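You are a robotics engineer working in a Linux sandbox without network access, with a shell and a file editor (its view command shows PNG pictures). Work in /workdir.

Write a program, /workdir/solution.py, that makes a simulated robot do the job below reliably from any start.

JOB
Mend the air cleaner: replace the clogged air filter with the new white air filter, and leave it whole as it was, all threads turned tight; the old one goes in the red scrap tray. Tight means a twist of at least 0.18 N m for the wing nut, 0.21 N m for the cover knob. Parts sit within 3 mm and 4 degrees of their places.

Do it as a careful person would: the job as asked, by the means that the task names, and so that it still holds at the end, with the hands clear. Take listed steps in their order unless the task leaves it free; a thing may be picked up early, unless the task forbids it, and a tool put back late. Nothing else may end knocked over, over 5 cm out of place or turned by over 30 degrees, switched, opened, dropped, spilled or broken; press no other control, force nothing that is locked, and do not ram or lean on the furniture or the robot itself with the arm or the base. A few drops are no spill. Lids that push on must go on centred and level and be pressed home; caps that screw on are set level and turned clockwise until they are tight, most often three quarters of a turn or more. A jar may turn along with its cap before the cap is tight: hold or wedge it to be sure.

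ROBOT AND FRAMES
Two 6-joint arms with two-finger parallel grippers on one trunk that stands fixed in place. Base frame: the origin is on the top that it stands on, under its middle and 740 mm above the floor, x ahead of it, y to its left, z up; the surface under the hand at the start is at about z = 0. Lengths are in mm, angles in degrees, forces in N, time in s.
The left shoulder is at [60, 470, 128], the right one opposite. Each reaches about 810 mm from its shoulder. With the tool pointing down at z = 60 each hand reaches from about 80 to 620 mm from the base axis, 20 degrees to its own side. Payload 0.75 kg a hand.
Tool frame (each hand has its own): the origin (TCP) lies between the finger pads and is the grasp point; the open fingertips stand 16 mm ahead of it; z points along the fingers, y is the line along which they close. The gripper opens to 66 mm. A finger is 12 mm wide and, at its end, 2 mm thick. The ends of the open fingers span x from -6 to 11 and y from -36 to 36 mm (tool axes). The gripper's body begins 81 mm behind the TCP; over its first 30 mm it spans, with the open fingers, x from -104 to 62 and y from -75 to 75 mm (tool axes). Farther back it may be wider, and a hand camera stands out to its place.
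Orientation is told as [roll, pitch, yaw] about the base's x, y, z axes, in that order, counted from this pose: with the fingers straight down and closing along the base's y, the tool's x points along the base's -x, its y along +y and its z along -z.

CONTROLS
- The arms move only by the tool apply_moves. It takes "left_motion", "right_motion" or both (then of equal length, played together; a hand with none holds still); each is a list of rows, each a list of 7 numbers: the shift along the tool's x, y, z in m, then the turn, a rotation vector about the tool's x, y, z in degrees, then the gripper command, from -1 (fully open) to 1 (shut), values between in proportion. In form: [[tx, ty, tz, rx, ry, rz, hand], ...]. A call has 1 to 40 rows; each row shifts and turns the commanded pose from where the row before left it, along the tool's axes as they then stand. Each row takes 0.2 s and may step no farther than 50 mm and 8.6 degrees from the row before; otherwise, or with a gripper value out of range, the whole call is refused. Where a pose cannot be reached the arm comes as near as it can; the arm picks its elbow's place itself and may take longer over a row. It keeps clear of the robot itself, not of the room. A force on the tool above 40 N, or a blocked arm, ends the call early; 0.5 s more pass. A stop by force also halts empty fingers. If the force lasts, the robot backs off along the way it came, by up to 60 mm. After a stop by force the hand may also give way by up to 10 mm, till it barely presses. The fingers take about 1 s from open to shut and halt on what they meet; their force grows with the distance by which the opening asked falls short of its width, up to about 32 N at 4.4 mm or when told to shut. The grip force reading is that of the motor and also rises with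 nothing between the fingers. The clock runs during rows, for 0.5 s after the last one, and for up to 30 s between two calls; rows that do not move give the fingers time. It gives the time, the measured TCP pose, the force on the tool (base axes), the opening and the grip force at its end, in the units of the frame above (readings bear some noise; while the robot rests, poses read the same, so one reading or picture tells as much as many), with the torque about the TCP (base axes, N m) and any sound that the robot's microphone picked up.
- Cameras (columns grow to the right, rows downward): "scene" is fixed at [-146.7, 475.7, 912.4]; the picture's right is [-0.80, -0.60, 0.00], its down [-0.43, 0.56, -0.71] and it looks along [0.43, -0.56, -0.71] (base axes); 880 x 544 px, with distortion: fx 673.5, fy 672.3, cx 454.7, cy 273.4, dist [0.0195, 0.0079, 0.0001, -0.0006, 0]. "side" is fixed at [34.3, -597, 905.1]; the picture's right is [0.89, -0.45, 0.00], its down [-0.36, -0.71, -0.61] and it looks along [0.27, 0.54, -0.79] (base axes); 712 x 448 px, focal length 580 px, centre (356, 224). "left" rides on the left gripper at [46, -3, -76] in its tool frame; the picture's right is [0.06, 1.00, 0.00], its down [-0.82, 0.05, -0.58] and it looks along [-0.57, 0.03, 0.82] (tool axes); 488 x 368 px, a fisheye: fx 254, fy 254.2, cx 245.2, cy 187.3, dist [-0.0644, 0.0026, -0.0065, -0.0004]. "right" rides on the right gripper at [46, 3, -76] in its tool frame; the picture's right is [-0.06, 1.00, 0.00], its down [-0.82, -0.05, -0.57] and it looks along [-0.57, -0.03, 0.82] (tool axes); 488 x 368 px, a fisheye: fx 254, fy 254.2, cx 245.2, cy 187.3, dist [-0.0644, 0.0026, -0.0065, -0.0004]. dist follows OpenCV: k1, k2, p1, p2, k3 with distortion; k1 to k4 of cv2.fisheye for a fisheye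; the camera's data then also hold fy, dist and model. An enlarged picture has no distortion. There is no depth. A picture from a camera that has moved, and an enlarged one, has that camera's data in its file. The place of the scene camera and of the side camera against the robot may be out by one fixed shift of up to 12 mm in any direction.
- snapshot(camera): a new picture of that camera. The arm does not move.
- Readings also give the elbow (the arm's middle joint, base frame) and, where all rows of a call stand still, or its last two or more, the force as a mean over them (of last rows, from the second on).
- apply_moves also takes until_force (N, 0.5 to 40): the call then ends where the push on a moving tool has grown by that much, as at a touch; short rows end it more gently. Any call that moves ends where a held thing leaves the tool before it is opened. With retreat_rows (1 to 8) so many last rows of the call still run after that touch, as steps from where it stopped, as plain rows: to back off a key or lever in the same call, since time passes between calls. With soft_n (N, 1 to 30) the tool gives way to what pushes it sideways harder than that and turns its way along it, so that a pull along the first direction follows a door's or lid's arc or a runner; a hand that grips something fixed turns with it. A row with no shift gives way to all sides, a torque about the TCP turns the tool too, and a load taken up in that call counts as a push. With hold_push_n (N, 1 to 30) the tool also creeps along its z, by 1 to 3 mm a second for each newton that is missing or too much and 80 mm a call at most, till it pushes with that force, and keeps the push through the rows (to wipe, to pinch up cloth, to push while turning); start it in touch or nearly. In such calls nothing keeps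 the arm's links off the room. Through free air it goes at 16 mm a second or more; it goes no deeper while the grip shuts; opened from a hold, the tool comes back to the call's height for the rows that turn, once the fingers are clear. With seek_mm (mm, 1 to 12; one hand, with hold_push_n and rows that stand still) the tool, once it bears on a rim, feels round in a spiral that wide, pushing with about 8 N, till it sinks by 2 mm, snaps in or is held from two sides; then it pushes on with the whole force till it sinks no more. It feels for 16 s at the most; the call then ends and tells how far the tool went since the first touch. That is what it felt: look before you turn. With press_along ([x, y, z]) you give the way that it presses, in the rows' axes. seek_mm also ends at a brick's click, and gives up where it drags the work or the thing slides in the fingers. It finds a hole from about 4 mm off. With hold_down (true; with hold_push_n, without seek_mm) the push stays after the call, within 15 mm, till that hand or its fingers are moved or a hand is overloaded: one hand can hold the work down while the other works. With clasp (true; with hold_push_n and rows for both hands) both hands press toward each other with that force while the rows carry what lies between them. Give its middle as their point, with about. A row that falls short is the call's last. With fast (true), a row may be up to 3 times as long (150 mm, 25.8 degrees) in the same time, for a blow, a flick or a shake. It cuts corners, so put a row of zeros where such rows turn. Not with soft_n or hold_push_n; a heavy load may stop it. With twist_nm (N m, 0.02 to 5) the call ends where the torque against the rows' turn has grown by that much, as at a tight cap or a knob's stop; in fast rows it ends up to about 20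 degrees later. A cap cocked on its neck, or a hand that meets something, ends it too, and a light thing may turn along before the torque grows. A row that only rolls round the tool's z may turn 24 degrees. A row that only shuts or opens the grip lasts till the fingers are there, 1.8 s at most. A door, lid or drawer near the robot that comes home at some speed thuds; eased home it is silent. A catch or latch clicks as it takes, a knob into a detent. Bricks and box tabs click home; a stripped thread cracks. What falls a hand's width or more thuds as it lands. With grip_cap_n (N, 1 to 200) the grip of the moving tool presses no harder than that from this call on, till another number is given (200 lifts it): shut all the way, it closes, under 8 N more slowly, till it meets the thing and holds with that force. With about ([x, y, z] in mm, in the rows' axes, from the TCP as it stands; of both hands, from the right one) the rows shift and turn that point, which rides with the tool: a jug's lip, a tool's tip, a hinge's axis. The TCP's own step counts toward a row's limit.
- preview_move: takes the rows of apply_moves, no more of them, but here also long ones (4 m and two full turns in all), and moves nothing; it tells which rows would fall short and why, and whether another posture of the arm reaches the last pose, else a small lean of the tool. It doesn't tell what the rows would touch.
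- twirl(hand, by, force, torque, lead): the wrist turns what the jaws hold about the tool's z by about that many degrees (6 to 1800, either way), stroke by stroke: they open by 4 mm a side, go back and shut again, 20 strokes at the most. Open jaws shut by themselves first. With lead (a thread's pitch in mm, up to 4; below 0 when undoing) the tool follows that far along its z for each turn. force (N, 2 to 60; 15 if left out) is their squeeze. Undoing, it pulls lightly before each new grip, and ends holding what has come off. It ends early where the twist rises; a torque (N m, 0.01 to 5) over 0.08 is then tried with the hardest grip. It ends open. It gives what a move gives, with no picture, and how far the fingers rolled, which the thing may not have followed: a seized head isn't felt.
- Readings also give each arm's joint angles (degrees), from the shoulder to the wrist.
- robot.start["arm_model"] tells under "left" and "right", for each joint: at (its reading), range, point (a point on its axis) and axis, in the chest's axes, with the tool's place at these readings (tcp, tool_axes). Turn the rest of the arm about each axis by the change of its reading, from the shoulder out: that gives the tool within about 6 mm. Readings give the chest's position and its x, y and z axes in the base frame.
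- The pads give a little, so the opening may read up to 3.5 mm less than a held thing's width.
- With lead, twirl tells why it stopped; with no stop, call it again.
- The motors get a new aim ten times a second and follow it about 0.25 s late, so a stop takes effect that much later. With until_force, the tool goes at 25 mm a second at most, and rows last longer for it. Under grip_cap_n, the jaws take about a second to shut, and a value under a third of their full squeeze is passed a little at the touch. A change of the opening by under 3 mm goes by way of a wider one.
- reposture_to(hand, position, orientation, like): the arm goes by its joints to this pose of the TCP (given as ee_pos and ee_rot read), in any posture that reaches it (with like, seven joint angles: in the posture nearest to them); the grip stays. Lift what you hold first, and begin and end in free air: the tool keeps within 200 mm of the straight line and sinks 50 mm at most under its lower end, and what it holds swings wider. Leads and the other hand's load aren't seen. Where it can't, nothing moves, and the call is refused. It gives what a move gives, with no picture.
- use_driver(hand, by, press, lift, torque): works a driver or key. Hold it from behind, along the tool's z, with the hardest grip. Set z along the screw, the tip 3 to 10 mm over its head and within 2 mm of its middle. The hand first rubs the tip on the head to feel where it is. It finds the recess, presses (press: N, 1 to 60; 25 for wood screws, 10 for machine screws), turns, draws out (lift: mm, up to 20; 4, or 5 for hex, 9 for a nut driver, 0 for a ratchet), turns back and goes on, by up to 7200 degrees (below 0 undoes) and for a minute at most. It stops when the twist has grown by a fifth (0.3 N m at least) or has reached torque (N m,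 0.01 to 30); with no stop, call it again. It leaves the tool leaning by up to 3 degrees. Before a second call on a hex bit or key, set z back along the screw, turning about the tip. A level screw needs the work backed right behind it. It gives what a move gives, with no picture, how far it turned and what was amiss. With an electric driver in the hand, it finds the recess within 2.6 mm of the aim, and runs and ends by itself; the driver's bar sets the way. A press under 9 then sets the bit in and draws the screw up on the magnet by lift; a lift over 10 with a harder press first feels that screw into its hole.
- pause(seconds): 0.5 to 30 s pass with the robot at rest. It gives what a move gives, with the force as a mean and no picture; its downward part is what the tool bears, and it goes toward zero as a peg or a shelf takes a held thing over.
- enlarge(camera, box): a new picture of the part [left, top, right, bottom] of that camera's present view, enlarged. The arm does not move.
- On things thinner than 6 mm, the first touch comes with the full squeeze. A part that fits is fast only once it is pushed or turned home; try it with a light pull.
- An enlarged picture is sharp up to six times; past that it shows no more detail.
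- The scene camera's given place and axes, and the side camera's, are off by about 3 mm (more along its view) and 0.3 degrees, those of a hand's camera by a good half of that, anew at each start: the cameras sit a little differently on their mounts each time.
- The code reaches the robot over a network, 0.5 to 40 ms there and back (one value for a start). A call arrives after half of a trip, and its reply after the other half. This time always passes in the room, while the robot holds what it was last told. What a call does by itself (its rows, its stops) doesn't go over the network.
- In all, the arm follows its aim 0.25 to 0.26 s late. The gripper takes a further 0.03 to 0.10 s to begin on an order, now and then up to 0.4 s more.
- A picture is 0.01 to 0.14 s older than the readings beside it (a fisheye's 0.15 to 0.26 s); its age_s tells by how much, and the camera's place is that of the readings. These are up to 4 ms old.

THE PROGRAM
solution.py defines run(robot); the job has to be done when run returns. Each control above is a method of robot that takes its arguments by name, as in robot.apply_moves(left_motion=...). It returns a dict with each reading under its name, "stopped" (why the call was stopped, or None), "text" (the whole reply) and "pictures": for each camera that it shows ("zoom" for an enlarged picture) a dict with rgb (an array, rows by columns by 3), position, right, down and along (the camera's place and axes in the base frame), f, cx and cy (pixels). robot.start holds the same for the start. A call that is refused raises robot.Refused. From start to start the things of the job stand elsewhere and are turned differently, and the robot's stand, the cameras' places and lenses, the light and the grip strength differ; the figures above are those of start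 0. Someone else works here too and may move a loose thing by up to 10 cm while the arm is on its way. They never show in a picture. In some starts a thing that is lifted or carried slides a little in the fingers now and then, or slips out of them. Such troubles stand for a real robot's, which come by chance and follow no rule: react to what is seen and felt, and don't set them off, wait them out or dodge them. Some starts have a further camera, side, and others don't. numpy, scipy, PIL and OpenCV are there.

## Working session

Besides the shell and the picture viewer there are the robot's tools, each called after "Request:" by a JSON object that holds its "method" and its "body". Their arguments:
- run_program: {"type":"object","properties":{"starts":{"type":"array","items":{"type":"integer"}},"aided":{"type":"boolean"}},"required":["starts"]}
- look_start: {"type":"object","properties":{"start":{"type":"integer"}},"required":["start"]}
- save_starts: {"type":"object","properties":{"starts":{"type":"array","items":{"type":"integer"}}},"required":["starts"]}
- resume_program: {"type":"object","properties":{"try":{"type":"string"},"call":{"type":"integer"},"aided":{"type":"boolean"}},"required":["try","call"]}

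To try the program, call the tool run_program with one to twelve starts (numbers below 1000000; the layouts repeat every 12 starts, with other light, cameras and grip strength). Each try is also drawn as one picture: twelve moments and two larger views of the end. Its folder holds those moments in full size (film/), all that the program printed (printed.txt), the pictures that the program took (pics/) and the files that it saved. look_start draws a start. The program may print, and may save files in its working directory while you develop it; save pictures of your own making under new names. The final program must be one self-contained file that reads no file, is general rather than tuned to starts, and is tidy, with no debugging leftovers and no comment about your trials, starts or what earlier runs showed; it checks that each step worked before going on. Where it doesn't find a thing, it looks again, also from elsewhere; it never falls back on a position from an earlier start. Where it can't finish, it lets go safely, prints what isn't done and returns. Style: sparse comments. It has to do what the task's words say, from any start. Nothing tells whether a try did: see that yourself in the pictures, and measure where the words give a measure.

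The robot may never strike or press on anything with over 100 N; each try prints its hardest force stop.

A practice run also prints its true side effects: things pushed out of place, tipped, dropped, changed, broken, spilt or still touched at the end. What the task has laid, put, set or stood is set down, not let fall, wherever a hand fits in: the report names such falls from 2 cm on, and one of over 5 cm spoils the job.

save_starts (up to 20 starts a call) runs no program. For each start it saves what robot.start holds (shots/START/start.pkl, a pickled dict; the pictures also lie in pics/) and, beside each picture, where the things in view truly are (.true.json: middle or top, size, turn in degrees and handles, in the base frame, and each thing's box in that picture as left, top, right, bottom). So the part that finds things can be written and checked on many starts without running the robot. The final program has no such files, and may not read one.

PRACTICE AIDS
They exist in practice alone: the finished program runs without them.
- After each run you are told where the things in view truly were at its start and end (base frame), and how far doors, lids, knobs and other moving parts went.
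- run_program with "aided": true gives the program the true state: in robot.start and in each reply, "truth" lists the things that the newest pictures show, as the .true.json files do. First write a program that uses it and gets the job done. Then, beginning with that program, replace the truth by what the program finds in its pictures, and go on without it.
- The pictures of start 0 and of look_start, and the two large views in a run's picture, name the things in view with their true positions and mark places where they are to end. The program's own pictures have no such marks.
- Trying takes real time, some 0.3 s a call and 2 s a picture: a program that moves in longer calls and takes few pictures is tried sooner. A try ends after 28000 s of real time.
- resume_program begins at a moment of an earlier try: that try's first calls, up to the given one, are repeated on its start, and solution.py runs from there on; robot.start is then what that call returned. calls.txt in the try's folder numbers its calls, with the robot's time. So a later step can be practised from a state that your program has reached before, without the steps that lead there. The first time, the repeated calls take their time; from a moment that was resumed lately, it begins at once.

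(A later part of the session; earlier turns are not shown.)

```bash
cd /workdir; ls -R runs/002_start8 | head -60; cat runs/002_start8/printed.txt | head -3 | cut -c1-1500; cat runs/002_start8/calls.txt
```

```text
runs/002_start8:
calls.txt
film
film.png
pics
printed.txt
solution.py

runs/002_start8/film:
00_0s.png
01_0s.png
02_0s.png
03_0s.png
04_0s.png
05_0s.png
06_0s.png
07_0s.png
08_0s.png
09_0s.png
10_0s.png
11_0s.png

runs/002_start8/pics:
000_left.json
000_left.png
000_right.json
000_right.png
000_scene.json
000_scene.png
000_side.json
000_side.png
001_zoom.json
001_zoom.png
002_zoom.json
002_zoom.png
003_zoom.json
003_zoom.png
004_zoom.json
004_zoom.png
005_zoom.json
005_zoom.png
006_zoom.json
006_zoom.png
007_zoom.json
007_zoom.png
008_zoom.json
008_zoom.png
[{'name': 'white air filter', 'centre': [106.0, -30.0, 25.0], 'size': [54.0, 54.0, 50.0], 'yaw': -89.0, 'tilt': 0, 'foot_top_z': [0.0, 50.0]}, {'name': 'air cleaner cover', 'centre': [60.0, -180.0, 116.0], 'size': [79.0, 79.0, 88.0], 'yaw': -90.0, 'tilt': 0, 'foot_top_z': [72.0, 160.0]}, {'name': 'cover knob', 'centre': [60.0, -180.0, 170.0], 'size': [32.0, 28.0, 21.0], 'yaw': -90.0, 'tilt': 0, 'foot_top_z': [160.0, 181.0]}, {'name': 'red scrap tray', 'top': [80.0, 200.0, 4.0], 'size': [140.0, 110.0], 'yaw': -90.0}, {'name': 'beige paver', 'centre': [320.0, -430.0, 12.0], 'size': [82.0, 40.0, 24.0], 'yaw': -82.0, 'tilt': 0, 'foot_top_z': [0.0, 24.0]}, {'name': 'leaflet', 'centre': [325.0, 172.0, 133.0], 'size': [420.0, 193.0, 265.0], 'yaw': -97.0, 'tilt': 0, 'foot_top_z': [0.0, 265.0]}]
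{'position': array([-472.8, -498.3,  685.5]), 'right': array([ 0.6493, -0.7605,  0.    ]), 'down': array([-0.4015, -0.3428, -0.8493]), 'along': array([ 0.6459,  0.5514, -0.528 ]), 'f': 1379.6, 'cx': 392.6, 'cy': 342.6, 'age_s': 0.035, 'rgb': (542, 880, 3)}
1 0.0 s enlarge
2 0.1 s enlarge
3 0.1 s enlarge
4 0.1 s enlarge
5 0.1 s enlarge
6 0.1 s enlarge
7 0.2 s enlarge
8 0.2 s enlarge
```

View /workdir/runs/002_start8/pics/001_zoom.png

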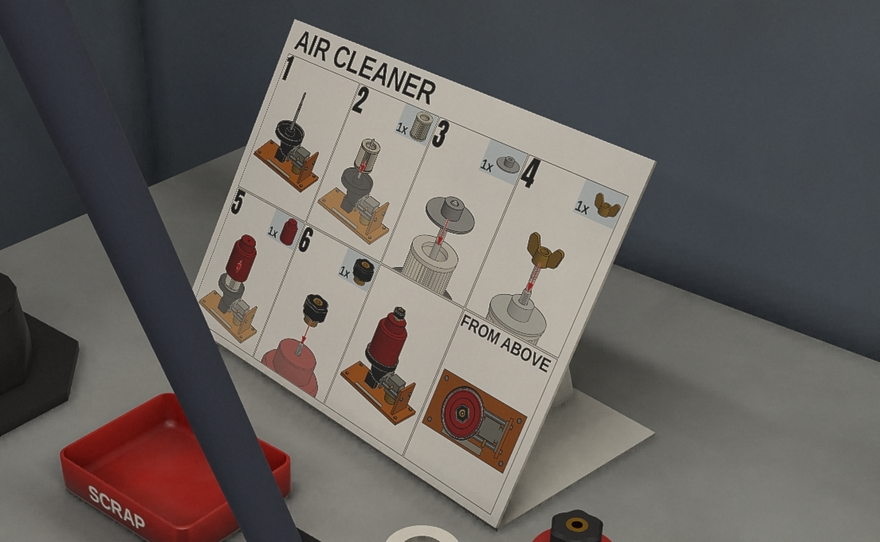

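View /workdir/runs/002_start8/pics/003_zoom.png

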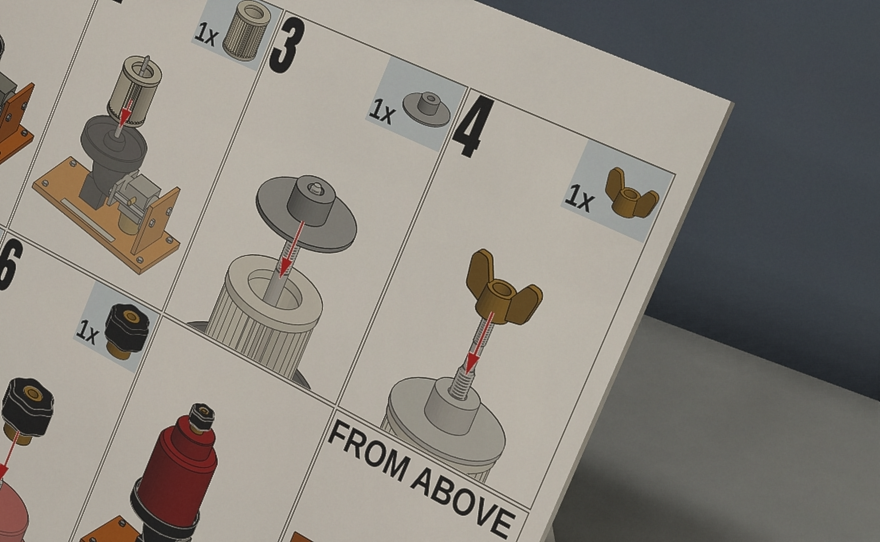

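View /workdir/runs/002_start8/pics/002_zoom.png

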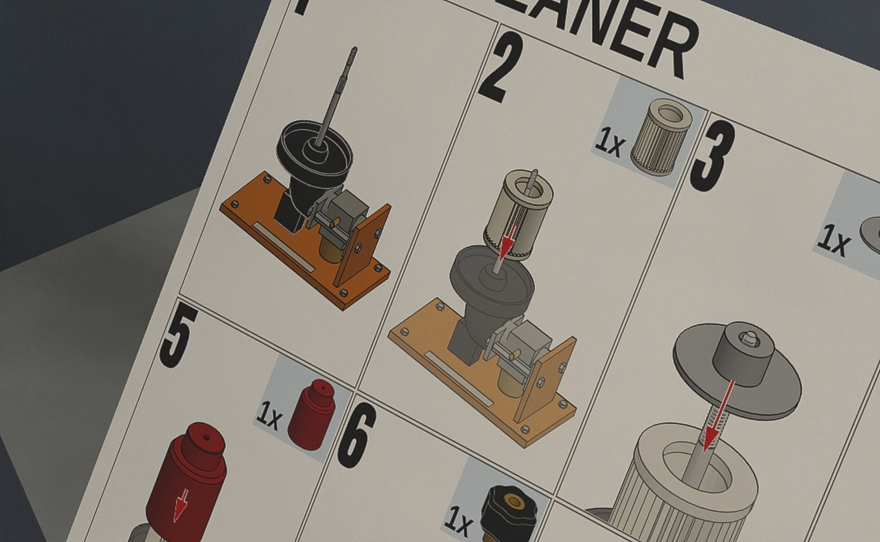

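View /workdir/runs/002_start8/pics/006_zoom.png

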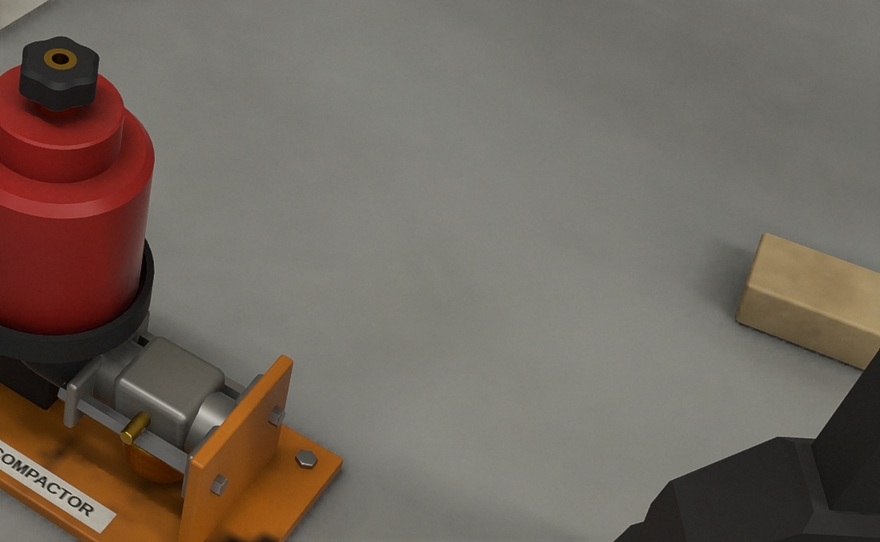

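```bash
cd /workdir; cat > lib.py <<'E'
import numpy as np, pickle
from scipy.spatial.transform import Rotation as Rot
np.set_printoptions(precision=2,suppress=True,linewidth=160)
DOWN=np.diag([-1.,1,-1])
def rpy2R(r): return Rot.from_euler('xyz',r,degrees=True).as_matrix()@DOWN
def R2rpy(R): return Rot.from_matrix(R@DOWN).as_euler('xyz',degrees=True)
def yawR(y): return rpy2R([0,0,y])
class Arm:
    def __init__(s,robot,side,cmd=None):
        s.r=robot; s.side=side; s.upd(robot.start); s.cp=s.p.copy(); s.cR=s.R.copy(); s.g=-1
    def upd(s,rep):
        s.rep=rep; k=s.side
        s.p=np.array(rep[k+'_ee_pos'],float); s.R=rpy2R(rep[k+'_ee_rot']); s.F=np.array(rep[k+'_force']); s.w=rep[k+'_gripper_width']; s.q=np.array(rep[k+'_joint angles'])
    def show(s,tag=''):
        r=s.rep;k=s.side
        print(tag,'t',r['t'],'p',s.p,'rpy',R2rpy(s.R),'cmd-p',s.cp-s.p,'F',s.F,'T',r[k+'_ft_torque'],'w',s.w,r[k+'_grasp_force'],'q',s.q,r['stopped'])
    def rows(s,p,R,g=None,step=30,ang=7,n=None):
        g=s.g if g is None else g
        rv=Rot.from_matrix(s.cR.T@R).as_rotvec(degrees=True)
        n=n or int(max(1,np.ceil(np.linalg.norm(p-s.cp)/step),np.ceil(np.linalg.norm(rv)/ang)))
        out=[];Rc=s.cR.copy();d=(p-s.cp)/n;dR=Rot.from_rotvec(rv/n,degrees=True).as_matrix()
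        for i in range(n):
            out.append([*(Rc.T@d/1000),*(rv/n),g]);Rc=Rc@dR
        return [[float(x) for x in r] for r in out]
    def cmd(s,p=None,R=None,g=None,step=30,ang=7,n=None,still=0,**kw):
        p=s.cp if p is None else np.array(p,float); R=s.cR if R is None else R
        rows=s.rows(p,R,g,step,ang,n)
        if g is not None: s.g=g
        rows+=[[0,0,0,0,0,0,s.g]]*still
        rep=s.r.apply_moves(**{s.side+'_motion':rows},**kw)
        s.cp=p.copy();s.cR=R.copy();s.upd(rep);return rep
E
cat > solution.py <<'E'
import sys; sys.path.insert(0,'/workdir')
from lib import *
def run(robot):
    a=Arm(robot,'right'); a.show()
    for i in range(2): r=a.cmd(); a.show('zero')
    print(r['text'], list(r), list(r['pictures']))
    a.cmd([260,-280,280],yawR(43)); a.show('over')
    for i in range(2): r=a.cmd(); a.show('zero')
    for ax in range(3):
        for sg in (1,-1):
            for i in range(6):
                d=np.zeros(3);d[ax]=sg*1.5
                a.cmd(a.cp+d); a.show(f'step{ax}{sg}')
    robot.snapshot(camera='right')
    a.cmd([260,-280,230],yawR(43)); a.show('over')
    r=robot.snapshot(camera='right'); print(r['text'])
    r=robot.enlarge(camera='right',box=[160,40,330,200]); print(r['text'],{k:(v if k!='rgb' else v.shape) for k,v in r['pictures']['zoom'].items()})
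    r=robot.enlarge(camera='right',box=[0,0,488,368]); print(r['text'],{k:(v if k!='rgb' else v.shape) for k,v in r['pictures']['zoom'].items()})
    r=robot.preview_move(right_motion=a.rows(np.array([260,200,230.]),yawR(43))); print(r)
E
```

```text
(no output)
```

Request:
{"method": "run_program", "body": {"starts": [0], "aided": true}}

```text
start 0: the program ran to its end; ended at 31 s after 47 calls; force stops 0; side effects: none; picture: runs/003_start0/film.png
truly, at the start (base frame, mm): white air filter middle [373.0, -188.0, 25.0], turned 41.0 degrees; air cleaner cover middle [260.0, -280.0, 116.0], turned -90.0 degrees; cover knob middle [260.0, -280.0, 170.0], turned -90.0 degrees; red scrap tray top [280.0, 100.0, 4.0], turned -90.0 degrees; beige paver middle [520.0, -530.0, 12.0], turned -82.0 degrees
truly, at the end (base frame, mm): white air filter middle [373.0, -188.0, 25.0], turned 41.0 degrees; air cleaner cover middle [260.0, -280.0, 116.0], turned -90.0 degrees; cover knob middle [260.0, -280.0, 170.0], turned -90.0 degrees; red scrap tray top [280.0, 100.0, 4.0], turned -90.0 degrees; beige paver middle [520.0, -530.0, 12.0], turned -82.0 degrees; red scrap tray middle [280.0, 100.0, 18.0], turned -90.0 degrees
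 p [ 261.1 -278.7  281.7] rpy [-0.4  0.4 43. ] cmd-p [-1.1 -1.3  1.3] F [3.2 3.2 3. ] T [-0.18, 0.17, 0.0] w 65.9 0.0 q [ 43.9 -14.4   0.   95.2  -0.4  99.7   0.7] None
step2-1 t 29.4 p [ 261.2 -278.6  280. ] rpy [-0.4  0.4 43. ] cmd-p [-1.2 -1.4  1.5] F [2.9 3.3 3.8] T [-0.14, 0.12, 0.02] w 65.9 0.1 q [ 43.9 -14.4   0.   95.5  -0.4  99.4   0.7] None
step2-1 t 30.1 p [ 261.3 -278.7  278.5] rpy [-0.4  0.5 43. ] cmd-p [-1.3 -1.3  1.5] F [3.5 3.6 4.3] T [-0.13, 0.12, 0.01] w 65.9 0.1 q [ 43.9 -14.4   0.   95.9  -0.4  99.1   0.7] None
over t 31.0 p [ 260.8 -279.3  228. ] rpy [-0.5  0.7 43.1] cmd-p [-0.8 -0.7  2. ] F [3.5 3.7 2.2] T [-0.16, 0.03, -0.01] w 65.9 0.0 q [ 43.9 -15.1   0.  106.1  -0.4  89.7   0.7] None
taken
2.33 times; it has an f, cx and cy of its own {'position': array([ 225.9, -307.9,  304. ]), 'right': array([-0.64,  0.77, -0.01]), 'down': array([0.63, 0.53, 0.57]), 'along': array([ 0.44,  0.36, -0.82]), 'f': 591.0, 'cx': 244.4, 'cy': 439.6, 'age_s': 0.185, 'rgb': (488, 488, 3)}
0.45 times; it has an f, cx and cy of its own {'position': array([ 225.9, -307.9,  304. ]), 'right': array([-0.64,  0.77, -0.01]), 'down': array([0.63, 0.53, 0.57]), 'along': array([ 0.44,  0.36, -0.82]), 'f': 113.8, 'cx': 243.8, 'cy': 243.8, 'age_s': 0.185, 'rgb': (488, 488, 3)}
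{'stopped': None, 'text': 'right hand would fall short: row 10, 11, 12, 13, 14, 15, 16 (row 10: the arm is stretched; short by 5.0 mm and 0.0 degrees; no clear posture reaches the last pose from here)', 'right hand would fall short': 'row 10, 11, 12, 13, 14, 15, 16 (row 10: the arm is stretched; short by 5.0 mm and 0.0 degrees; no clear posture reaches the last pose from here)', 'truth': [{'name': 'white air filter', 'centre': [373.0, -188.0, 25.0], 'size': [54.0, 54.0, 50.0], 'yaw': 41.0, 'tilt': 0, 'foot_top_z': [0.0, 50.0]}, {'name': 'air cleaner cover', 'centre': [260.0, -280.0, 116.0], 'size': [79.0, 79.0, 88.0], 'yaw': -90.0, 'tilt': 0, 'foot_top_z': [72.0, 160.0]}, {'name': 'cover knob', 'centre': [260.0, -280.0, 170.0], 'size': [32.0, 28.0, 21.0], 'yaw': -90.0, 'tilt': 0, 'foot_top_z': [160.0, 181.0]}, {'name': 'red scrap tray', 'top': [280.0, 100.0, 4.0], 'size': [140.0, 110.0], 'yaw': -90.0}, {'name': 'beige paver', 'centre': [520.0, -530.0, 12.0], 'size': [82.0, 40.0, 24.0], 'yaw': -82.0, 'tilt': 0, 'foot_top_z': [0.0, 24.0]}, {'name': 'red scrap tray', 'centre': [280.0, 100.0, 18.0], 'size': [150.0, 120.0, 35.0], 'yaw': -90.0, 'tilt': 0, 'foot_top_z': [0.0, 35.0]}], 'pictures': {}}
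```

```bash
cd /workdir; d=$(ls -d runs/* | tail -1); cat $d/printed.txt | cut -c1-1000; ls $d/pics
```

```text
 t 0.0 p [ 328.5 -459.6  332.1] rpy [-0.1  0.6  0. ] cmd-p [0. 0. 0.] F [-0.2  0.  -0.2] T [0.0, 0.01, -0.01] w 65.9 0.0 q [  2.3 -13.6   0.   84.5  -0.1 109.8   2.2] None
zero t 0.7 p [ 328.5 -459.6  332.2] rpy [-0.1  0.6  0. ] cmd-p [ 0.   0.  -0.1] F [-1.3 -0.3 -2.6] T [0.12, -0.12, 0.0] w 65.9 0.0 q [  2.3 -13.6   0.   84.5  -0.1 109.8   2.2] None
zero t 1.4 p [ 328.5 -459.6  332.2] rpy [-0.1  0.6  0. ] cmd-p [ 0.   0.  -0.1] F [-2.1  0.1 -2.1] T [0.06, -0.15, 0.04] w 65.9 0.0 q [  2.3 -13.6   0.   84.5  -0.1 109.8   2.2] None
t: 1.4
left_ee_pos: [300.7, 470.6, 327.8]
left_ee_rot: [0.1, 0.6, 0.0]
left_force: [-0.7, 0.6, 0.8]
left_mean force: [-0.35, -0.06, 0.54]
left_ft_torque: [0.04, 0.1, 0.01]
left_gripper_width: 65.9
left_grasp_force: 0.1
left_joint angles: [-0.1, -19.0, 0.0, 90.2, -0.1, 109.4, -0.2]
left_elbow: [19.0, 470.1, 430.8]
right_ee_pos: [328.5, -459.6, 332.2]
right_ee_rot: [-0.1, 0.6, 0.0]
right_force: [-2.1, 0.1, -2.1]
right_mean force: [-1.83, -0.67, -2.19]
right_ft_torque: [0.06, -0.15, 0.04]
right_gripper_width: 65.9
right_grasp_force: 0.0
right_joint angles: [2.3, -13.6, 0.0, 84.5, -0.1, 109.8, 2.2]
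right_elbow: [47.0, -471.0, 434.1]
right joints allow a turn about the tool's z of: [170.0, -170.0]
chest position: [0.1, -0.1, 127.8]
chest axes: [[1.0, 0.0, 0.0], [0.0, 1.0, 0.0], [0.0, 0.0, 1.0]] ['stopped', 'text', 't', 'left_ee_pos', 'left_ee_rot', 'left_force', 'left_mean force', 'left_ft_torque', 'left_gripper_width', 'left_grasp_force', 'left_joint angles', 'left_elbow', 'right_ee_pos', 'right_ee_rot', 'right_force', 'right_mean force', 'right_ft_torque', 'right_gripper_width', 'right_grasp_force', 'right_joint angles', 'right_elbow', "right joints allow a turn about the tool's z of", 'chest position', 'chest axes', 'truth', 'pictures'] []
over t 3.4 p [ 260.2 -281.1  281.9] rpy [-0.4 -0.3 42.8] cmd-p [-0.2  1.1 -1.9] F [-0.4  0.   2.4] T [-0.15, 0.11, -0.02] w 65.9 0.0 q [ 43.7 -15.3   0.   96.   -0.5  99.1   0.7] None
zero t 4.0 p [ 260.3 -280.8  281.4] rpy [-0.4 -0.2 42.8] cmd-p [-0.3  0.8 -1.4] F [ 0.4 -1.6  1.9] T [-0.07, 0.06, 0.03] w 65.9 0.0 q [ 43.7 -15.2   0.   96.   -0.5  99.    0.7] None
zero t 4.8 p [ 260.4 -280.8  281.5] rpy [-0.4 -0.2 42.9] cmd-p [-0.4  0.8 -1.5] F [ 0.7 -1.3  1.5] T [-0.06, 0.07, -0.01] w 65.9 0.0 q [ 43.7 -15.2   0.   96.   -0.5  99.    0.7] None
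step01 t 5.5 p [ 260.6 -280.4  280.6] rpy [-0.4 -0.1 42.9] cmd-p [ 0.9  0.4 -0.6] F [-1.3 -1.3  0.6] T [-0.13, 0.13, -0.02] w 65.9 0.0 q [ 43.7 -15.    0.   96.   -0.5  99.    0.7] None
step01 t 6.2 p [ 261.2 -280.5  280. ] rpy [-0.5  0.1 43.1] cmd-p [1.8 0.5 0. ] F [-0.7 -0.7 -1.5] T [-0.08, 0.06, -0.01] w 65.9 0.0 q [ 43.6 -14.9   0.   96.   -0.5  99.    0.4] None
step01 t 6.9 p [ 262.4 -280.4  278.8] rpy [-0.5  0.3 43.1] cmd-p [2.1 0.4 1.2] F [-2.6 -2.2 -2.7] T [-0.08, 0.12, -0.02] w 65.9 0.0 q [ 43.5 -14.7   0.   96.   -0.5  99.    0.3] None
step01 t 7.6 p [ 263.6 -281.4  278.3] rpy [-0.4  0.3 43.1] cmd-p [2.4 1.4 1.7] F [-2.9 -1.5 -1.9] T [-0.12, 0.1, 0.0] w 65.9 0.1 q [ 43.1 -14.6   0.   96.   -0.5  99.    0. ] None
step01 t 8.3 p [ 265.1 -281.   278.5] rpy [-0.4  0.3 43.1] cmd-p [2.4 1.  1.5] F [-3.9 -3.6 -3.2] T [-0.04, -0.01, 0.01] w 65.9 0.2 q [ 43.  -14.3   0.   95.7  -0.5  99.   -0.2] None
step01 t 9.0 p [ 266.7 -280.5  278.7] rpy [-0.4  0.3 43.1] cmd-p [2.3 0.5 1.3] F [-2.9 -3.2 -3.5] T [-0.04, 0.0, -0.03] w 65.9 0.1 q [ 42.8 -14.    0.   95.4  -0.5  99.   -0.3] None
step0-1 t 9.7 p [ 267.2 -280.9  278.8] rpy [-0.4  0.3 43. ] cmd-p [0.3 0.9 1.2] F [-1.2 -0.4 -1.9] T [0.0, -0.04, -0.03] w 65.9 0.1 q [ 42.7 -14.    0.   95.4  -0.5  99.   -0.4] None
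step0-1 t 10.4 p [ 267.1 -280.8  278.8] rpy [-0.4  0.3 43. ] cmd-p [-1.1  0.8  1.2] F [2.6 1.1 2.6] T [-0.09, 0.08, 0.01] w 65.9 0.1 q [ 42.7 -14.    0.   95.4  -0.5  99.   -0.4] None
step0-1 t 11.1 p [ 265.9 -279.8  278.7] rpy [-0.4  0.3 43.1] cmd-p [-1.4 -0.2  1.3] F [2.2 2.6 2.9] T [-0.14, 0.11, 0.04] w 65.9 0.1 q [ 43.  -14.    0.   95.4  -0.5  99.   -0.2] None
step0-1 t 11.8 p [ 265.3 -279.8  277.9] rpy [-0.4  0.5 43.1] cmd-p [-2.3 -0.2  2.1] F [4.1 3.6 3.5] T [-0.02, 0.02, 0.03] w 65.9 0.1 q [ 43.1 -14.    0.   95.6  -0.4  99.   -0.1] None
step0-1 t 12.5 p [ 263.7 -278.7  278.5] rpy [-0.4  0.4 43.1] cmd-p [-2.2 -1.3  1.5] F [4.1 3.9 2.2] T [0.08, -0.1, 0.03] w 65.9 0.1 q [ 43.5 -14.2   0.   95.6  -0.4  99.    0.3] None
step0-1 t 13.2 p [ 262.9 -278.6  278.3] rpy [-0.4  0.4 43.1] cmd-p [-2.9 -1.4  1.7] F [5.3 3.2 3.9] T [-0.03, -0.03, 0.01] w 65.9 0.1 q [ 43.6 -14.3   0.   95.7  -0.4  99.    0.5] None
step11 t 13.9 p [ 262.1 -278.3  278.2] rpy [-0.4  0.4 43.1] cmd-p [-2.1 -0.2  1.8] F [2.4 2.1 1.8] T [-0.01, 0.03, 0.03] w 65.9 0.0 q [ 43.8 -14.3   0.   95.8  -0.4  99.    0.6] None
step11 t 14.6 p [ 260.9 -277.2  278. ] rpy [-0.5  0.4 43. ] cmd-p [-0.9  0.2  2. ] F [2.1 2.7 1.9] T [-0.04, 0.01, 0.01] w 65.9 0.0 q [ 44.1 -14.3   0.   95.8  -0.4  99.    1. ] None
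step11 t 15.3 p [ 260.4 -276.4  278.2] rpy [-0.5  0.4 43. ] cmd-p [-0.4  0.9  1.8] F [-0.7 -1.7 -1. ] T [-0.01, 0.07, 0.0] w 65.9 0.1 q [ 44.4 -14.3   0.   95.8  -0.4  99.    1.2] None
step11 t 16.0 p [ 259.5 -275.7  278.1] rpy [-0.5  0.4 43. ] cmd-p [0.5 1.7 1.9] F [-1.9 -3.7 -3.4] T [-0.01, 0.0, 0.03] w 65.9 0.1 q [ 44.6 -14.3   0.   95.8  -0.4  99.    1.4] None
step11 t 16.7 p [ 259.2 -274.2  278.5] rpy [-0.5  0.3 43.1] cmd-p [0.8 1.7 1.5] F [-3.1 -3.4 -4.1] T [-0.04, -0.01, -0.02] w 65.9 0.0 q [ 44.8 -14.2   0.   95.7  -0.4  99.    1.6] None
step11 t 17.4 p [ 259.1 -273.1  278.8] rpy [-0.5  0.3 43.1] cmd-p [0.9 2.1 1.2] F [-3.3 -3.9 -3.1] T [-0.02, 0.02, 0.02] w 65.9 0.0 q [ 45.  -14.1   0.   95.5  -0.4  99.    1.8] None
step1-1 t 18.1 p [ 259.1 -273.   278.8] rpy [-0.5  0.3 43.1] cmd-p [0.9 0.5 1.2] F [-0.5  0.3 -0.1] T [-0.1, 0.09, 0.0] w 65.9 0.1 q [ 45.  -14.1   0.   95.5  -0.4  99.    1.8] None
step1-1 t 18.8 p [ 259.2 -273.1  278.8] rpy [-0.5  0.3 43.1] cmd-p [ 0.8 -0.9  1.2] F [2.1 2.2 1.5] T [-0.09, 0.1, -0.01] w 65.9 0.1 q [ 45.  -14.1   0.   95.5  -0.4  98.9   1.8] None
step1-1 t 19.5 p [ 260.2 -273.9  278.6] rpy [-0.5  0.3 43. ] cmd-p [-0.2 -1.6  1.4] F [2.7 4.1 2.7] T [-0.09, 0.1, -0.03] w 65.9 0.1 q [ 44.7 -14.1   0.   95.5  -0.4  98.9   1.6] None
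step1-1 t 20.2 p [ 260.5 -275.1  277.4] rpy [-0.5  0.5 43. ] cmd-p [-0.5 -1.9  2.6] F [2.9 4.2 4.5] T [-0.08, 0.07, 0.0] w 65.9 0.0 q [ 44.5 -14.1   0.   95.7  -0.4  98.9   1.4] None
step1-1 t 20.9 p [ 260.7 -276.2  277.3] rpy [-0.5  0.5 43. ] cmd-p [-0.7 -2.3  2.7] F [4.3 4.3 3.3] T [-0.07, 0.08, -0.01] w 65.9 0.0 q [ 44.3 -14.2   0.   95.8  -0.4  98.9   1.2] None
step1-1 t 21.6 p [ 261.7 -278.3  277.4] rpy [-0.5  0.5 43. ] cmd-p [-1.7 -1.7  2.6] F [3.4 3.9 3.4] T [-0.09, 0.08, 0.02] w 65.9 0.1 q [ 43.9 -14.3   0.   96.   -0.4  98.9   0.7] None
step21 t 22.4 p [ 261.4 -278.6  277.5] rpy [-0.5  0.6 43. ] cmd-p [-1.4 -1.4  4. ] F [ 2.7  2.9 -0.6] T [0.13, -0.15, 0.03] w 65.9 0.0 q [ 43.9 -14.3   0.   96.   -0.4  99.    0.7] None
step21 t 23.1 p [ 261.2 -278.9  277.5] rpy [-0.5  0.8 43. ] cmd-p [-1.2 -1.1  5.5] F [ 1.2  1.7 -1.4] T [0.16, -0.15, -0.03] w 65.9 0.0 q [ 43.9 -14.4   0.   96.   -0.4  99.2   0.7] None
step21 t 23.8 p [ 260.8 -279.3  277.9] rpy [-0.5  0.9 43. ] cmd-p [-0.8 -0.7  6.6] F [ 0.4 -0.1 -3.7] T [0.12, -0.18, 0.01] w 65.9 0.0 q [ 43.9 -14.4   0.   95.9  -0.4  99.4   0.7] None
step21 t 24.5 p [ 260.7 -279.1  280.6] rpy [-0.5  0.7 43. ] cmd-p [-0.7 -0.9  5.4] F [-0.7 -1.2 -3.5] T [0.12, -0.14, -0.01] w 65.9 0.0 q [ 43.9 -14.4   0.   95.4  -0.4  99.7   0.7] None
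step21 t 25.2 p [ 260.6 -279.1  282.4] rpy [-0.4  0.6 43. ] cmd-p [-0.6 -0.9  5.1] F [-0.3 -0.9 -4. ] T [0.13, -0.16, -0.01] w 65.9 0.1 q [ 43.9 -14.4   0.   95.   -0.4 100.    0.7] None
step21 t 25.9 p [ 260.2 -279.6  283.9] rpy [-0.4  0.7 43. ] cmd-p [-0.2 -0.4  5.1] F [-0.4 -0.8 -3.2] T [0.13, -0.18, -0.05] w 65.9 0.1 q [ 43.9 -14.4   0.   94.7  -0.4 100.4   0.7] None
step2-1 t 26.6 p [ 260.1 -279.6  284.4] rpy [-0.4  0.7 43. ] cmd-p [-0.1 -0.4  3.1] F [ 1.4  0.8 -0.1] T [-0.11, 0.08, 0.0] w 65.9 0.0 q [ 43.9 -14.4   0.   94.7  -0.4 100.5   0.7] None
step2-1 t 27.3 p [ 260.4 -279.4  284.4] rpy [-0.4  0.6 43. ] cmd-p [-0.4 -0.6  1.6] F [1.8 1.9 1.6] T [-0.1, 0.12, 0.03] w 65.9 0.2 q [ 43.9 -14.4   0.   94.7  -0.4 100.4   0.7] None
step2-1 t 28.0 p [ 261.2 -278.9  283.3] rpy [-0.4  0.4 43. ] cmd-p [-1.2 -1.1  1.2] F [4.2 2.9 3.9] T [-0.14, 0.19, 0.01] w 65.9 0.0 q [ 43.9 -14.4   0.   94.9  -0.4  99.9   0.7] None
step2-1 t 28.7 p [ 261.1 -278.7  281.7] rpy [-0.4  0.4 43. ] cmd-p [-1.1 -1.3  1.3] F [3.2 3.2 3. ] T [-0.18, 0.17, 0.0] w 65.9 0.0 q [ 43.9 -14.4   0.   95.2  -0.4  99.7   0.7] None
step2-1 t 29.4 p [ 261.2 -278.6  280. ] rpy [-0.4  0.4 43. ] cmd-p [-1.2 -1.4  1.5] F [2.9 3.3 3.8] T [-0.14, 0.12, 0.02] w 65.9 0.1 q [ 43.9 -14.4   0.   95.5  -0.4  99.4   0.7] None
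step2-1 t 30.1 p [ 261.3 -278.7  278.5] rpy [-0.4  0.5 43. ] cmd-p [-1.3 -1.3  1.5] F [3.5 3.6 4.3] T [-0.13, 0.12, 0.01] w 65.9 0.1 q [ 43.9 -14.4   0.   95.9  -0.4  99.1   0.7] None
over t 31.0 p [ 260.8 -279.3  228. ] rpy [-0.5  0.7 43.1] cmd-p [-0.8 -0.7  2. ] F [3.5 3.7 2.2] T [-0.16, 0.03, -0.01] w 65.9 0.0 q [ 43.9 -15.1   0.  106.1  -0.4  89.7   0.7] None
taken
2.33 times; it has an f, cx and cy of its own {'position': array([ 225.9, -307.9,  304. ]), 'right': array([-0.64,  0.77, -0.01]), 'down': array([0.63, 0.53, 0.57]), 'along': array([ 0.44,  0.36, -0.82]), 'f': 591.0, 'cx': 244.4, 'cy': 439.6, 'age_s': 0.185, 'rgb': (488, 488, 3)}
0.45 times; it has an f, cx and cy of its own {'position': array([ 225.9, -307.9,  304. ]), 'right': array([-0.64,  0.77, -0.01]), 'down': array([0.63, 0.53, 0.57]), 'along': array([ 0.44,  0.36, -0.82]), 'f': 113.8, 'cx': 243.8, 'cy': 243.8, 'age_s': 0.185, 'rgb': (488, 488, 3)}
{'stopped': None, 'text': 'right hand would fall short: row 10, 11, 12, 13, 14, 15, 16 (row 10: the arm is stretched; short by 5.0 mm and 0.0 degrees; no clear posture reaches the last pose from here)', 'right hand would fall short': 'row 10, 11, 12, 13, 14, 15, 16 (row 10: the arm is stretched; short by 5.0 mm and 0.0 degrees; no clear posture reaches the last pose from here)', 'truth': [{'name': 'white air filter', 'centre': [373.0, -188.0, 25.0], 'size': [54.0, 54.0, 50.0], 'yaw': 41.0, 'tilt': 0, 'foot_top_z': [0.0, 50.0]}, {'name': 'air cleaner cover', 'centre': [260.0, -280.0, 116.0], 'size': [79.0, 79.0, 88.0], 'yaw': -90.0, 'tilt': 0, 'foot_top_z': [72.0, 160.0]}, {'name': 'cover knob', 'centre': [260.0, -280.0, 170.0], 'size': [32.0, 28.0, 21.0], 'yaw': -90.0, 'tilt': 0, 'foot_top_z': [160.0, 181.0]}, {'name': 'red scrap tray', 'top': [280.0, 100.0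, 4.0], 'size': [140.0, 110.0], 'yaw': -90.0}, {'name': 'beige paver', 'centre': [520.0, -530.0, 12.0], 'size': [82.0, 40.0, 24.0],
000_left.json
000_left.png
000_right.json
000_right.png
000_scene.json
000_scene.png
000_side.json
000_side.png
047_right.json
047_right.png
049_right.json
049_right.png
050_zoom.json
050_zoom.png
051_zoom.json
051_zoom.png
```

```bash
cd /workdir; cat > mont.py <<'E'
import sys
from PIL import Image, ImageDraw
def mont(files,out,cols=3,h=None):
    ims=[Image.open(f).convert('RGB') for f in files]
    if h: ims=[i.resize((int(i.width*h/i.height),h),Image.LANCZOS) for i in ims]
    w=max(i.width for i in ims);hh=max(i.height for i in ims)
    cols=min(cols,len(ims))
    W=Image.new('RGB',(w*cols,hh*((len(ims)+cols-1)//cols)))
    for j,i in enumerate(ims):
        ImageDraw.Draw(i).text((3,3),'/'.join(files[j].split('/')[-3::2])[-32:],fill=(255,255,0))
        W.paste(i,((j%cols)*w,(j//cols)*hh))
    W.save(out)
if __name__=='__main__':
    mont(sys.argv[3:],'/workdir/pics/m.png',int(sys.argv[1]),int(sys.argv[2]) or None)
E
d=$(ls -d runs/* | tail -1); python3 mont.py 2 0 $d/pics/04*.png $d/pics/05*.png
```

```text
(no output)
```

View /workdir/pics/m.png

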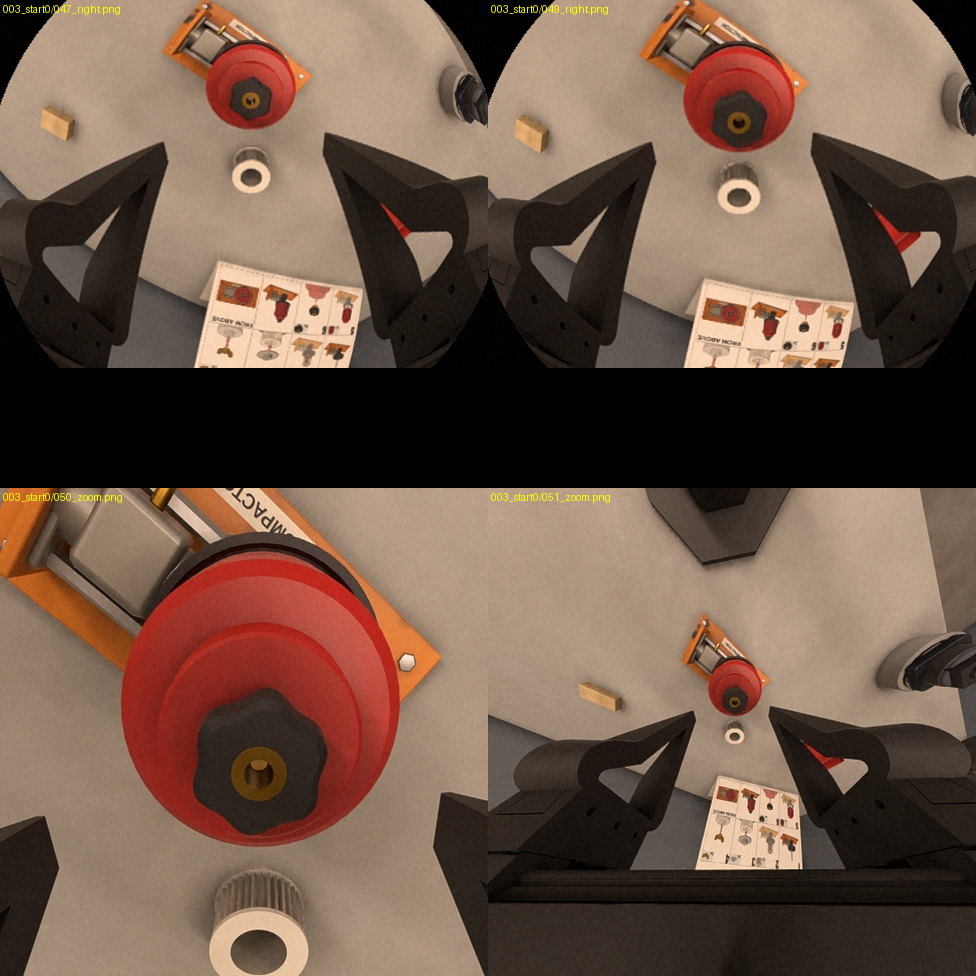

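```bash
cd /workdir; cat >> lib.py <<'E'
import json, cv2
from PIL import Image
def loadpic(path):
    d=json.load(open(path[:-4]+'.json')); d={k:(np.array(v) if isinstance(v,list) else v) for k,v in d.items()}
    d['rgb']=np.array(Image.open(path).convert('RGB')); return d
class Cam:
    def __init__(s,pic):
        s.rgb=pic['rgb']; s.p=np.array(pic['position'],float)
        R=np.array([pic['right'],pic['down'],pic['along']],float).T
        u,_,v=np.linalg.svd(R); s.R=u@v
        s.f=pic['f'];s.fy=pic.get('fy',s.f);s.cx=pic['cx'];s.cy=pic['cy'];s.model=pic.get('model');s.dist=np.array(pic.get('dist',[0]*5),float)
    def proj(s,P):
        c=(np.asarray(P,float)-s.p)@s.R
        if s.model=='fisheye':
            r=np.hypot(c[...,0],c[...,1])+1e-9;th=np.arctan2(r,c[...,2]);k=s.dist
            td=th*(1+k[0]*th**2+k[1]*th**4+k[2]*th**6+k[3]*th**8);x=c[...,0]*td/r;y=c[...,1]*td/r
        else:
            x=c[...,0]/c[...,2];y=c[...,1]/c[...,2]
            if s.model=='radial':
                k=s.dist;r2=x*x+y*y;g=1+k[0]*r2+k[1]*r2**2+k[4]*r2**3
                x,y=x*g+2*k[2]*x*y+k[3]*(r2+2*x*x),y*g+k[2]*(r2+2*y*y)+2*k[3]*x*y
        return np.stack([s.cx+s.f*x,s.cy+s.fy*y],-1)
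    def ray(s,uv):
        uv=np.asarray(uv,float);sh=uv.shape[:-1];K=np.array([[s.f,0,s.cx],[0,s.fy,s.cy],[0,0,1]]);q=uv.reshape(-1,1,2)
        if s.model=='fisheye': n=cv2.fisheye.undistortPoints(q,K,s.dist[:4])
        else: n=cv2.undistortPoints(q,K,s.dist if s.model else None)
        d=np.concatenate([n.reshape(-1,2),np.ones((len(q),1))],1)@s.R.T
        return (d/np.linalg.norm(d,axis=1,keepdims=True)).reshape(*sh,3)
    def onz(s,uv,z):
        d=s.ray(uv);return s.p+d*((z-s.p[2])/d[...,2:3])
E
python3 -c "
from lib import *
c=Cam(loadpic('runs/003_start0/pics/050_zoom.png'))
print(c.onz([259,286],181), c.onz([259,463],50), c.onz([407,175],8))
c=Cam(loadpic('runs/003_start0/pics/047_right.png'))
print(c.onz([251,100],181), c.onz([251.5,177],50))
c=Cam(loadpic('shots/0/pics/000_scene.png'))
print(c.onz([577,470],40))
"
```

```text
[ 258.75 -278.    181.  ] [ 367.93 -182.89   50.  ] [ 220.72 -217.62    8.  ]
[ 259.69 -276.21  181.  ] [ 370.21 -179.8    50.  ]
[  5.   -10.34  40.  ]
```

```bash
cd /workdir; cat >> lib.py <<'E'
def truth(rep,*names):
    for t in rep.get('truth',[]):
        if any(n in t['name'] for n in names): print('    TRUE',t['name'],t.get('centre'),'size',t['size'],'yaw',t['yaw'],'tilt',t.get('tilt'),t.get('foot_top_z'),{k:v for k,v in t.items() if k not in('name','centre','size','yaw','tilt','foot_top_z')})
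def extra(rep):
    std=('ee_pos','ee_rot','_force','torque','_width','joint','elbow','chest','mean force')
    for l in rep['text'].split('\n'):
        if not any(x in l.split(':')[0] for x in std) and not l.startswith('t:'): print('    >',l)
def zoom(robot,name,P,mm,cam=None):
    c=Cam(cam or robot.start['pictures'][name]); uv=c.proj(P); h=mm*c.f/np.linalg.norm(np.array(P)-c.p)
    H,W=c.rgb.shape[:2]; w=h*W/H
    return robot.enlarge(camera=name,box=[int(max(0,uv[0]-w)),int(max(0,uv[1]-h)),int(min(W,uv[0]+w)),int(min(H,uv[1]+h))])
def settle(a,p,R=None,tol=0.6,n=6,**kw):
    p=np.array(p,float); R=a.cR if R is None else R
    a.cmd(p+getattr(a,'bias',0),R,**kw)
    for i in range(n):
        e=p-a.p
        if np.abs(e).max()<tol: break
        a.cmd(a.cp+e)
    a.bias=a.cp-p
E
cat > solution.py <<'E'
import sys; sys.path.insert(0,'/workdir')
from lib import *
def run(robot):
    a=Arm(robot,'right')
    settle(a,[259.5,-279,230],yawR(30)); a.show('over')
    r=robot.enlarge(camera='right',box=[160,40,330,200])
    settle(a,[259.5,-279,181]); a.show('at')
    r=robot.enlarge(camera='right',box=[160,80,330,250])
    zoom(robot,'scene',[260,-280,170],70)
    r=a.cmd(g=1); a.show('grip'); extra(r)
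    r=robot.enlarge(camera='right',box=[160,80,330,250])
    for i in range(4):
        r=robot.twirl(hand='right',by=-360,force=30,lead=-1.0); a.upd(r); a.show('twirl'); extra(r)
        r=zoom(robot,'scene',[260,-280,170],70); truth(r,'knob','cover')
E
```

```text
(no output)
```

Request:
{"method": "run_program", "body": {"starts": [0], "aided": true}}

```text
start 0: the program ran to its end; ended at 170 s after 16 calls; force stops 0; side effects: none; picture: runs/004_start0/film.png
truly, at the start (base frame, mm): white air filter middle [373.0, -188.0, 25.0], turned 41.0 degrees; air cleaner cover middle [260.0, -280.0, 116.0], turned -90.0 degrees; cover knob middle [260.0, -280.0, 170.0], turned -90.0 degrees; red scrap tray top [280.0, 100.0, 4.0], turned -90.0 degrees; beige paver middle [520.0, -530.0, 12.0], turned -82.0 degrees
truly, at the end (base frame, mm): white air filter middle [373.0, -188.0, 25.0], turned 41.0 degrees; air cleaner cover middle [260.0, -280.0, 116.0], turned -90.0 degrees; cover knob middle [260.0, -280.0, 174.0], turned -88.0 degrees; red scrap tray top [280.0, 100.0, 4.0], turned -90.0 degrees; beige paver middle [520.0, -530.0, 12.0], turned -82.0 degrees; red scrap tray middle [280.0, 100.0, 18.0], turned -90.0 degrees
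over t 2.9 p [ 259.8 -278.8  230.2] rpy [-0.4 -0.5 30.1] cmd-p [-0.7  0.3 -2. ] F [ 0.3 -0.4  3.4] T [-0.11, 0.14, 0.0] w 65.9 0.0 q [ 44.1 -15.9   0.  106.4  -0.5  89.1  13.9] None
at t 3.8 p [ 259.9 -278.8  181.4] rpy [-0.4 -0.4 30.2] cmd-p [-0.8  0.3 -2.2] F [0.  0.9 2.3] T [-0.08, 0.15, -0.02] w 65.9 0.1 q [ 44.1 -14.9   0.  114.9  -0.5  79.8  13.9] None
grip t 5.1 p [ 259.1 -277.7  180.4] rpy [-0.2 -0.5 30.3] cmd-p [ 0.  -0.8 -1.2] F [0.5 1.7 6.3] T [-0.12, 0.19, 0.02] w 26.9 32.3 q [ 44.2 -14.9   0.  115.1  -0.3  79.4  13.9] None
twirl t 53.5 p [ 258.  -278.2  180.9] rpy [-1.   0.4 36.6] cmd-p [ 1.1 -0.3 -1.7] F [ 0.  -0.3  1.2] T [-0.07, 0.15, 0.01] w 65.9 0.1 q [ 44.8 -14.5   0.  114.7  -0.9  80.5   8.3] None
    > fingers rolled: -360.0
    > strokes: 4
    TRUE air cleaner cover [260.0, -280.0, 116.0] size [79.0, 79.0, 88.0] yaw -90.0 tilt 0 [72.0, 160.0] {}
    TRUE cover knob [260.0, -280.0, 171.0] size [32.0, 28.0, 21.0] yaw -86.0 tilt 0 [161.0, 182.0] {}
twirl t 97.1 p [ 258.5 -278.1  182. ] rpy [-0.7  0.5 34.7] cmd-p [ 0.6 -0.4 -2.8] F [ 0.2 -0.2  0. ] T [-0.04, 0.14, 0.01] w 62.8 0.0 q [ 44.6 -14.5   0.  114.4  -0.7  80.7  10. ] None
    > fingers rolled: -360.0
    > strokes: 4
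    TRUE air cleaner cover [260.0, -280.0, 116.0] size [79.0, 79.0, 88.0] yaw -90.0 tilt 0 [72.0, 160.0] {}
    TRUE cover knob [260.0, -280.0, 172.0] size [32.0, 28.0, 21.0] yaw -86.0 tilt 0 [162.0, 183.0] {}
twirl t 133.9 p [ 258.8 -277.9  181.8] rpy [-0.7  0.9 33.5] cmd-p [ 0.3 -0.6 -2.6] F [ 1.2 -0.4  0.9] T [-0.07, 0.13, -0.02] w 41.7 0.1 q [ 44.4 -14.1   0.  114.1  -0.5  81.1  11. ] None
    > fingers rolled: -360.0
    > strokes: 4
    TRUE air cleaner cover [260.0, -280.0, 116.0] size [79.0, 79.0, 88.0] yaw -90.0 tilt 0 [72.0, 160.0] {}
    TRUE cover knob [260.0, -280.0, 173.0] size [32.0, 28.0, 21.0] yaw -87.0 tilt 0 [163.0, 184.0] {}
twirl t 170.1 p [ 258.2 -278.3  181.9] rpy [-0.8  1.1 32.4] cmd-p [ 0.9 -0.2 -2.7] F [0.1 0.  0. ] T [-0.06, 0.15, -0.04] w 41.7 0.1 q [ 44.5 -14.1   0.  114.1  -0.6  81.3  12.1] None
    > fingers rolled: -360.0
    > strokes: 4
    TRUE air cleaner cover [260.0, -280.0, 116.0] size [79.0, 79.0, 88.0] yaw -90.0 tilt 0 [72.0, 160.0] {}
    TRUE cover knob [260.0, -280.0, 174.0] size [32.0, 28.0, 21.0] yaw -88.0 tilt 0 [164.0, 185.0] {}
```

```bash
cd /workdir; d=$(ls -d runs/* | tail -1); cat $d/printed.txt | cut -c1-400; python3 mont.py 3 400 $d/pics/*zoom.png
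```

```text
over t 2.9 p [ 259.8 -278.8  230.2] rpy [-0.4 -0.5 30.1] cmd-p [-0.7  0.3 -2. ] F [ 0.3 -0.4  3.4] T [-0.11, 0.14, 0.0] w 65.9 0.0 q [ 44.1 -15.9   0.  106.4  -0.5  89.1  13.9] None
at t 3.8 p [ 259.9 -278.8  181.4] rpy [-0.4 -0.4 30.2] cmd-p [-0.8  0.3 -2.2] F [0.  0.9 2.3] T [-0.08, 0.15, -0.02] w 65.9 0.1 q [ 44.1 -14.9   0.  114.9  -0.5  79.8  13.9] None
grip t 5.1 p [ 259.1 -277.7  180.4] rpy [-0.2 -0.5 30.3] cmd-p [ 0.  -0.8 -1.2] F [0.5 1.7 6.3] T [-0.12, 0.19, 0.02] w 26.9 32.3 q [ 44.2 -14.9   0.  115.1  -0.3  79.4  13.9] None
twirl t 53.5 p [ 258.  -278.2  180.9] rpy [-1.   0.4 36.6] cmd-p [ 1.1 -0.3 -1.7] F [ 0.  -0.3  1.2] T [-0.07, 0.15, 0.01] w 65.9 0.1 q [ 44.8 -14.5   0.  114.7  -0.9  80.5   8.3] None
    > fingers rolled: -360.0
    > strokes: 4
    TRUE air cleaner cover [260.0, -280.0, 116.0] size [79.0, 79.0, 88.0] yaw -90.0 tilt 0 [72.0, 160.0] {}
    TRUE cover knob [260.0, -280.0, 171.0] size [32.0, 28.0, 21.0] yaw -86.0 tilt 0 [161.0, 182.0] {}
twirl t 97.1 p [ 258.5 -278.1  182. ] rpy [-0.7  0.5 34.7] cmd-p [ 0.6 -0.4 -2.8] F [ 0.2 -0.2  0. ] T [-0.04, 0.14, 0.01] w 62.8 0.0 q [ 44.6 -14.5   0.  114.4  -0.7  80.7  10. ] None
    > fingers rolled: -360.0
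    > strokes: 4
    TRUE air cleaner cover [260.0, -280.0, 116.0] size [79.0, 79.0, 88.0] yaw -90.0 tilt 0 [72.0, 160.0] {}
    TRUE cover knob [260.0, -280.0, 172.0] size [32.0, 28.0, 21.0] yaw -86.0 tilt 0 [162.0, 183.0] {}
twirl t 133.9 p [ 258.8 -277.9  181.8] rpy [-0.7  0.9 33.5] cmd-p [ 0.3 -0.6 -2.6] F [ 1.2 -0.4  0.9] T [-0.07, 0.13, -0.02] w 41.7 0.1 q [ 44.4 -14.1   0.  114.1  -0.5  81.1  11. ] None
    > fingers rolled: -360.0
    > strokes: 4
    TRUE air cleaner cover [260.0, -280.0, 116.0] size [79.0, 79.0, 88.0] yaw -90.0 tilt 0 [72.0, 160.0] {}
    TRUE cover knob [260.0, -280.0, 173.0] size [32.0, 28.0, 21.0] yaw -87.0 tilt 0 [163.0, 184.0] {}
twirl t 170.1 p [ 258.2 -278.3  181.9] rpy [-0.8  1.1 32.4] cmd-p [ 0.9 -0.2 -2.7] F [0.1 0.  0. ] T [-0.06, 0.15, -0.04] w 41.7 0.1 q [ 44.5 -14.1   0.  114.1  -0.6  81.3  12.1] None
    > fingers rolled: -360.0
    > strokes: 4
    TRUE air cleaner cover [260.0, -280.0, 116.0] size [79.0, 79.0, 88.0] yaw -90.0 tilt 0 [72.0, 160.0] {}
    TRUE cover knob [260.0, -280.0, 174.0] size [32.0, 28.0, 21.0] yaw -88.0 tilt 0 [164.0, 185.0] {}
```

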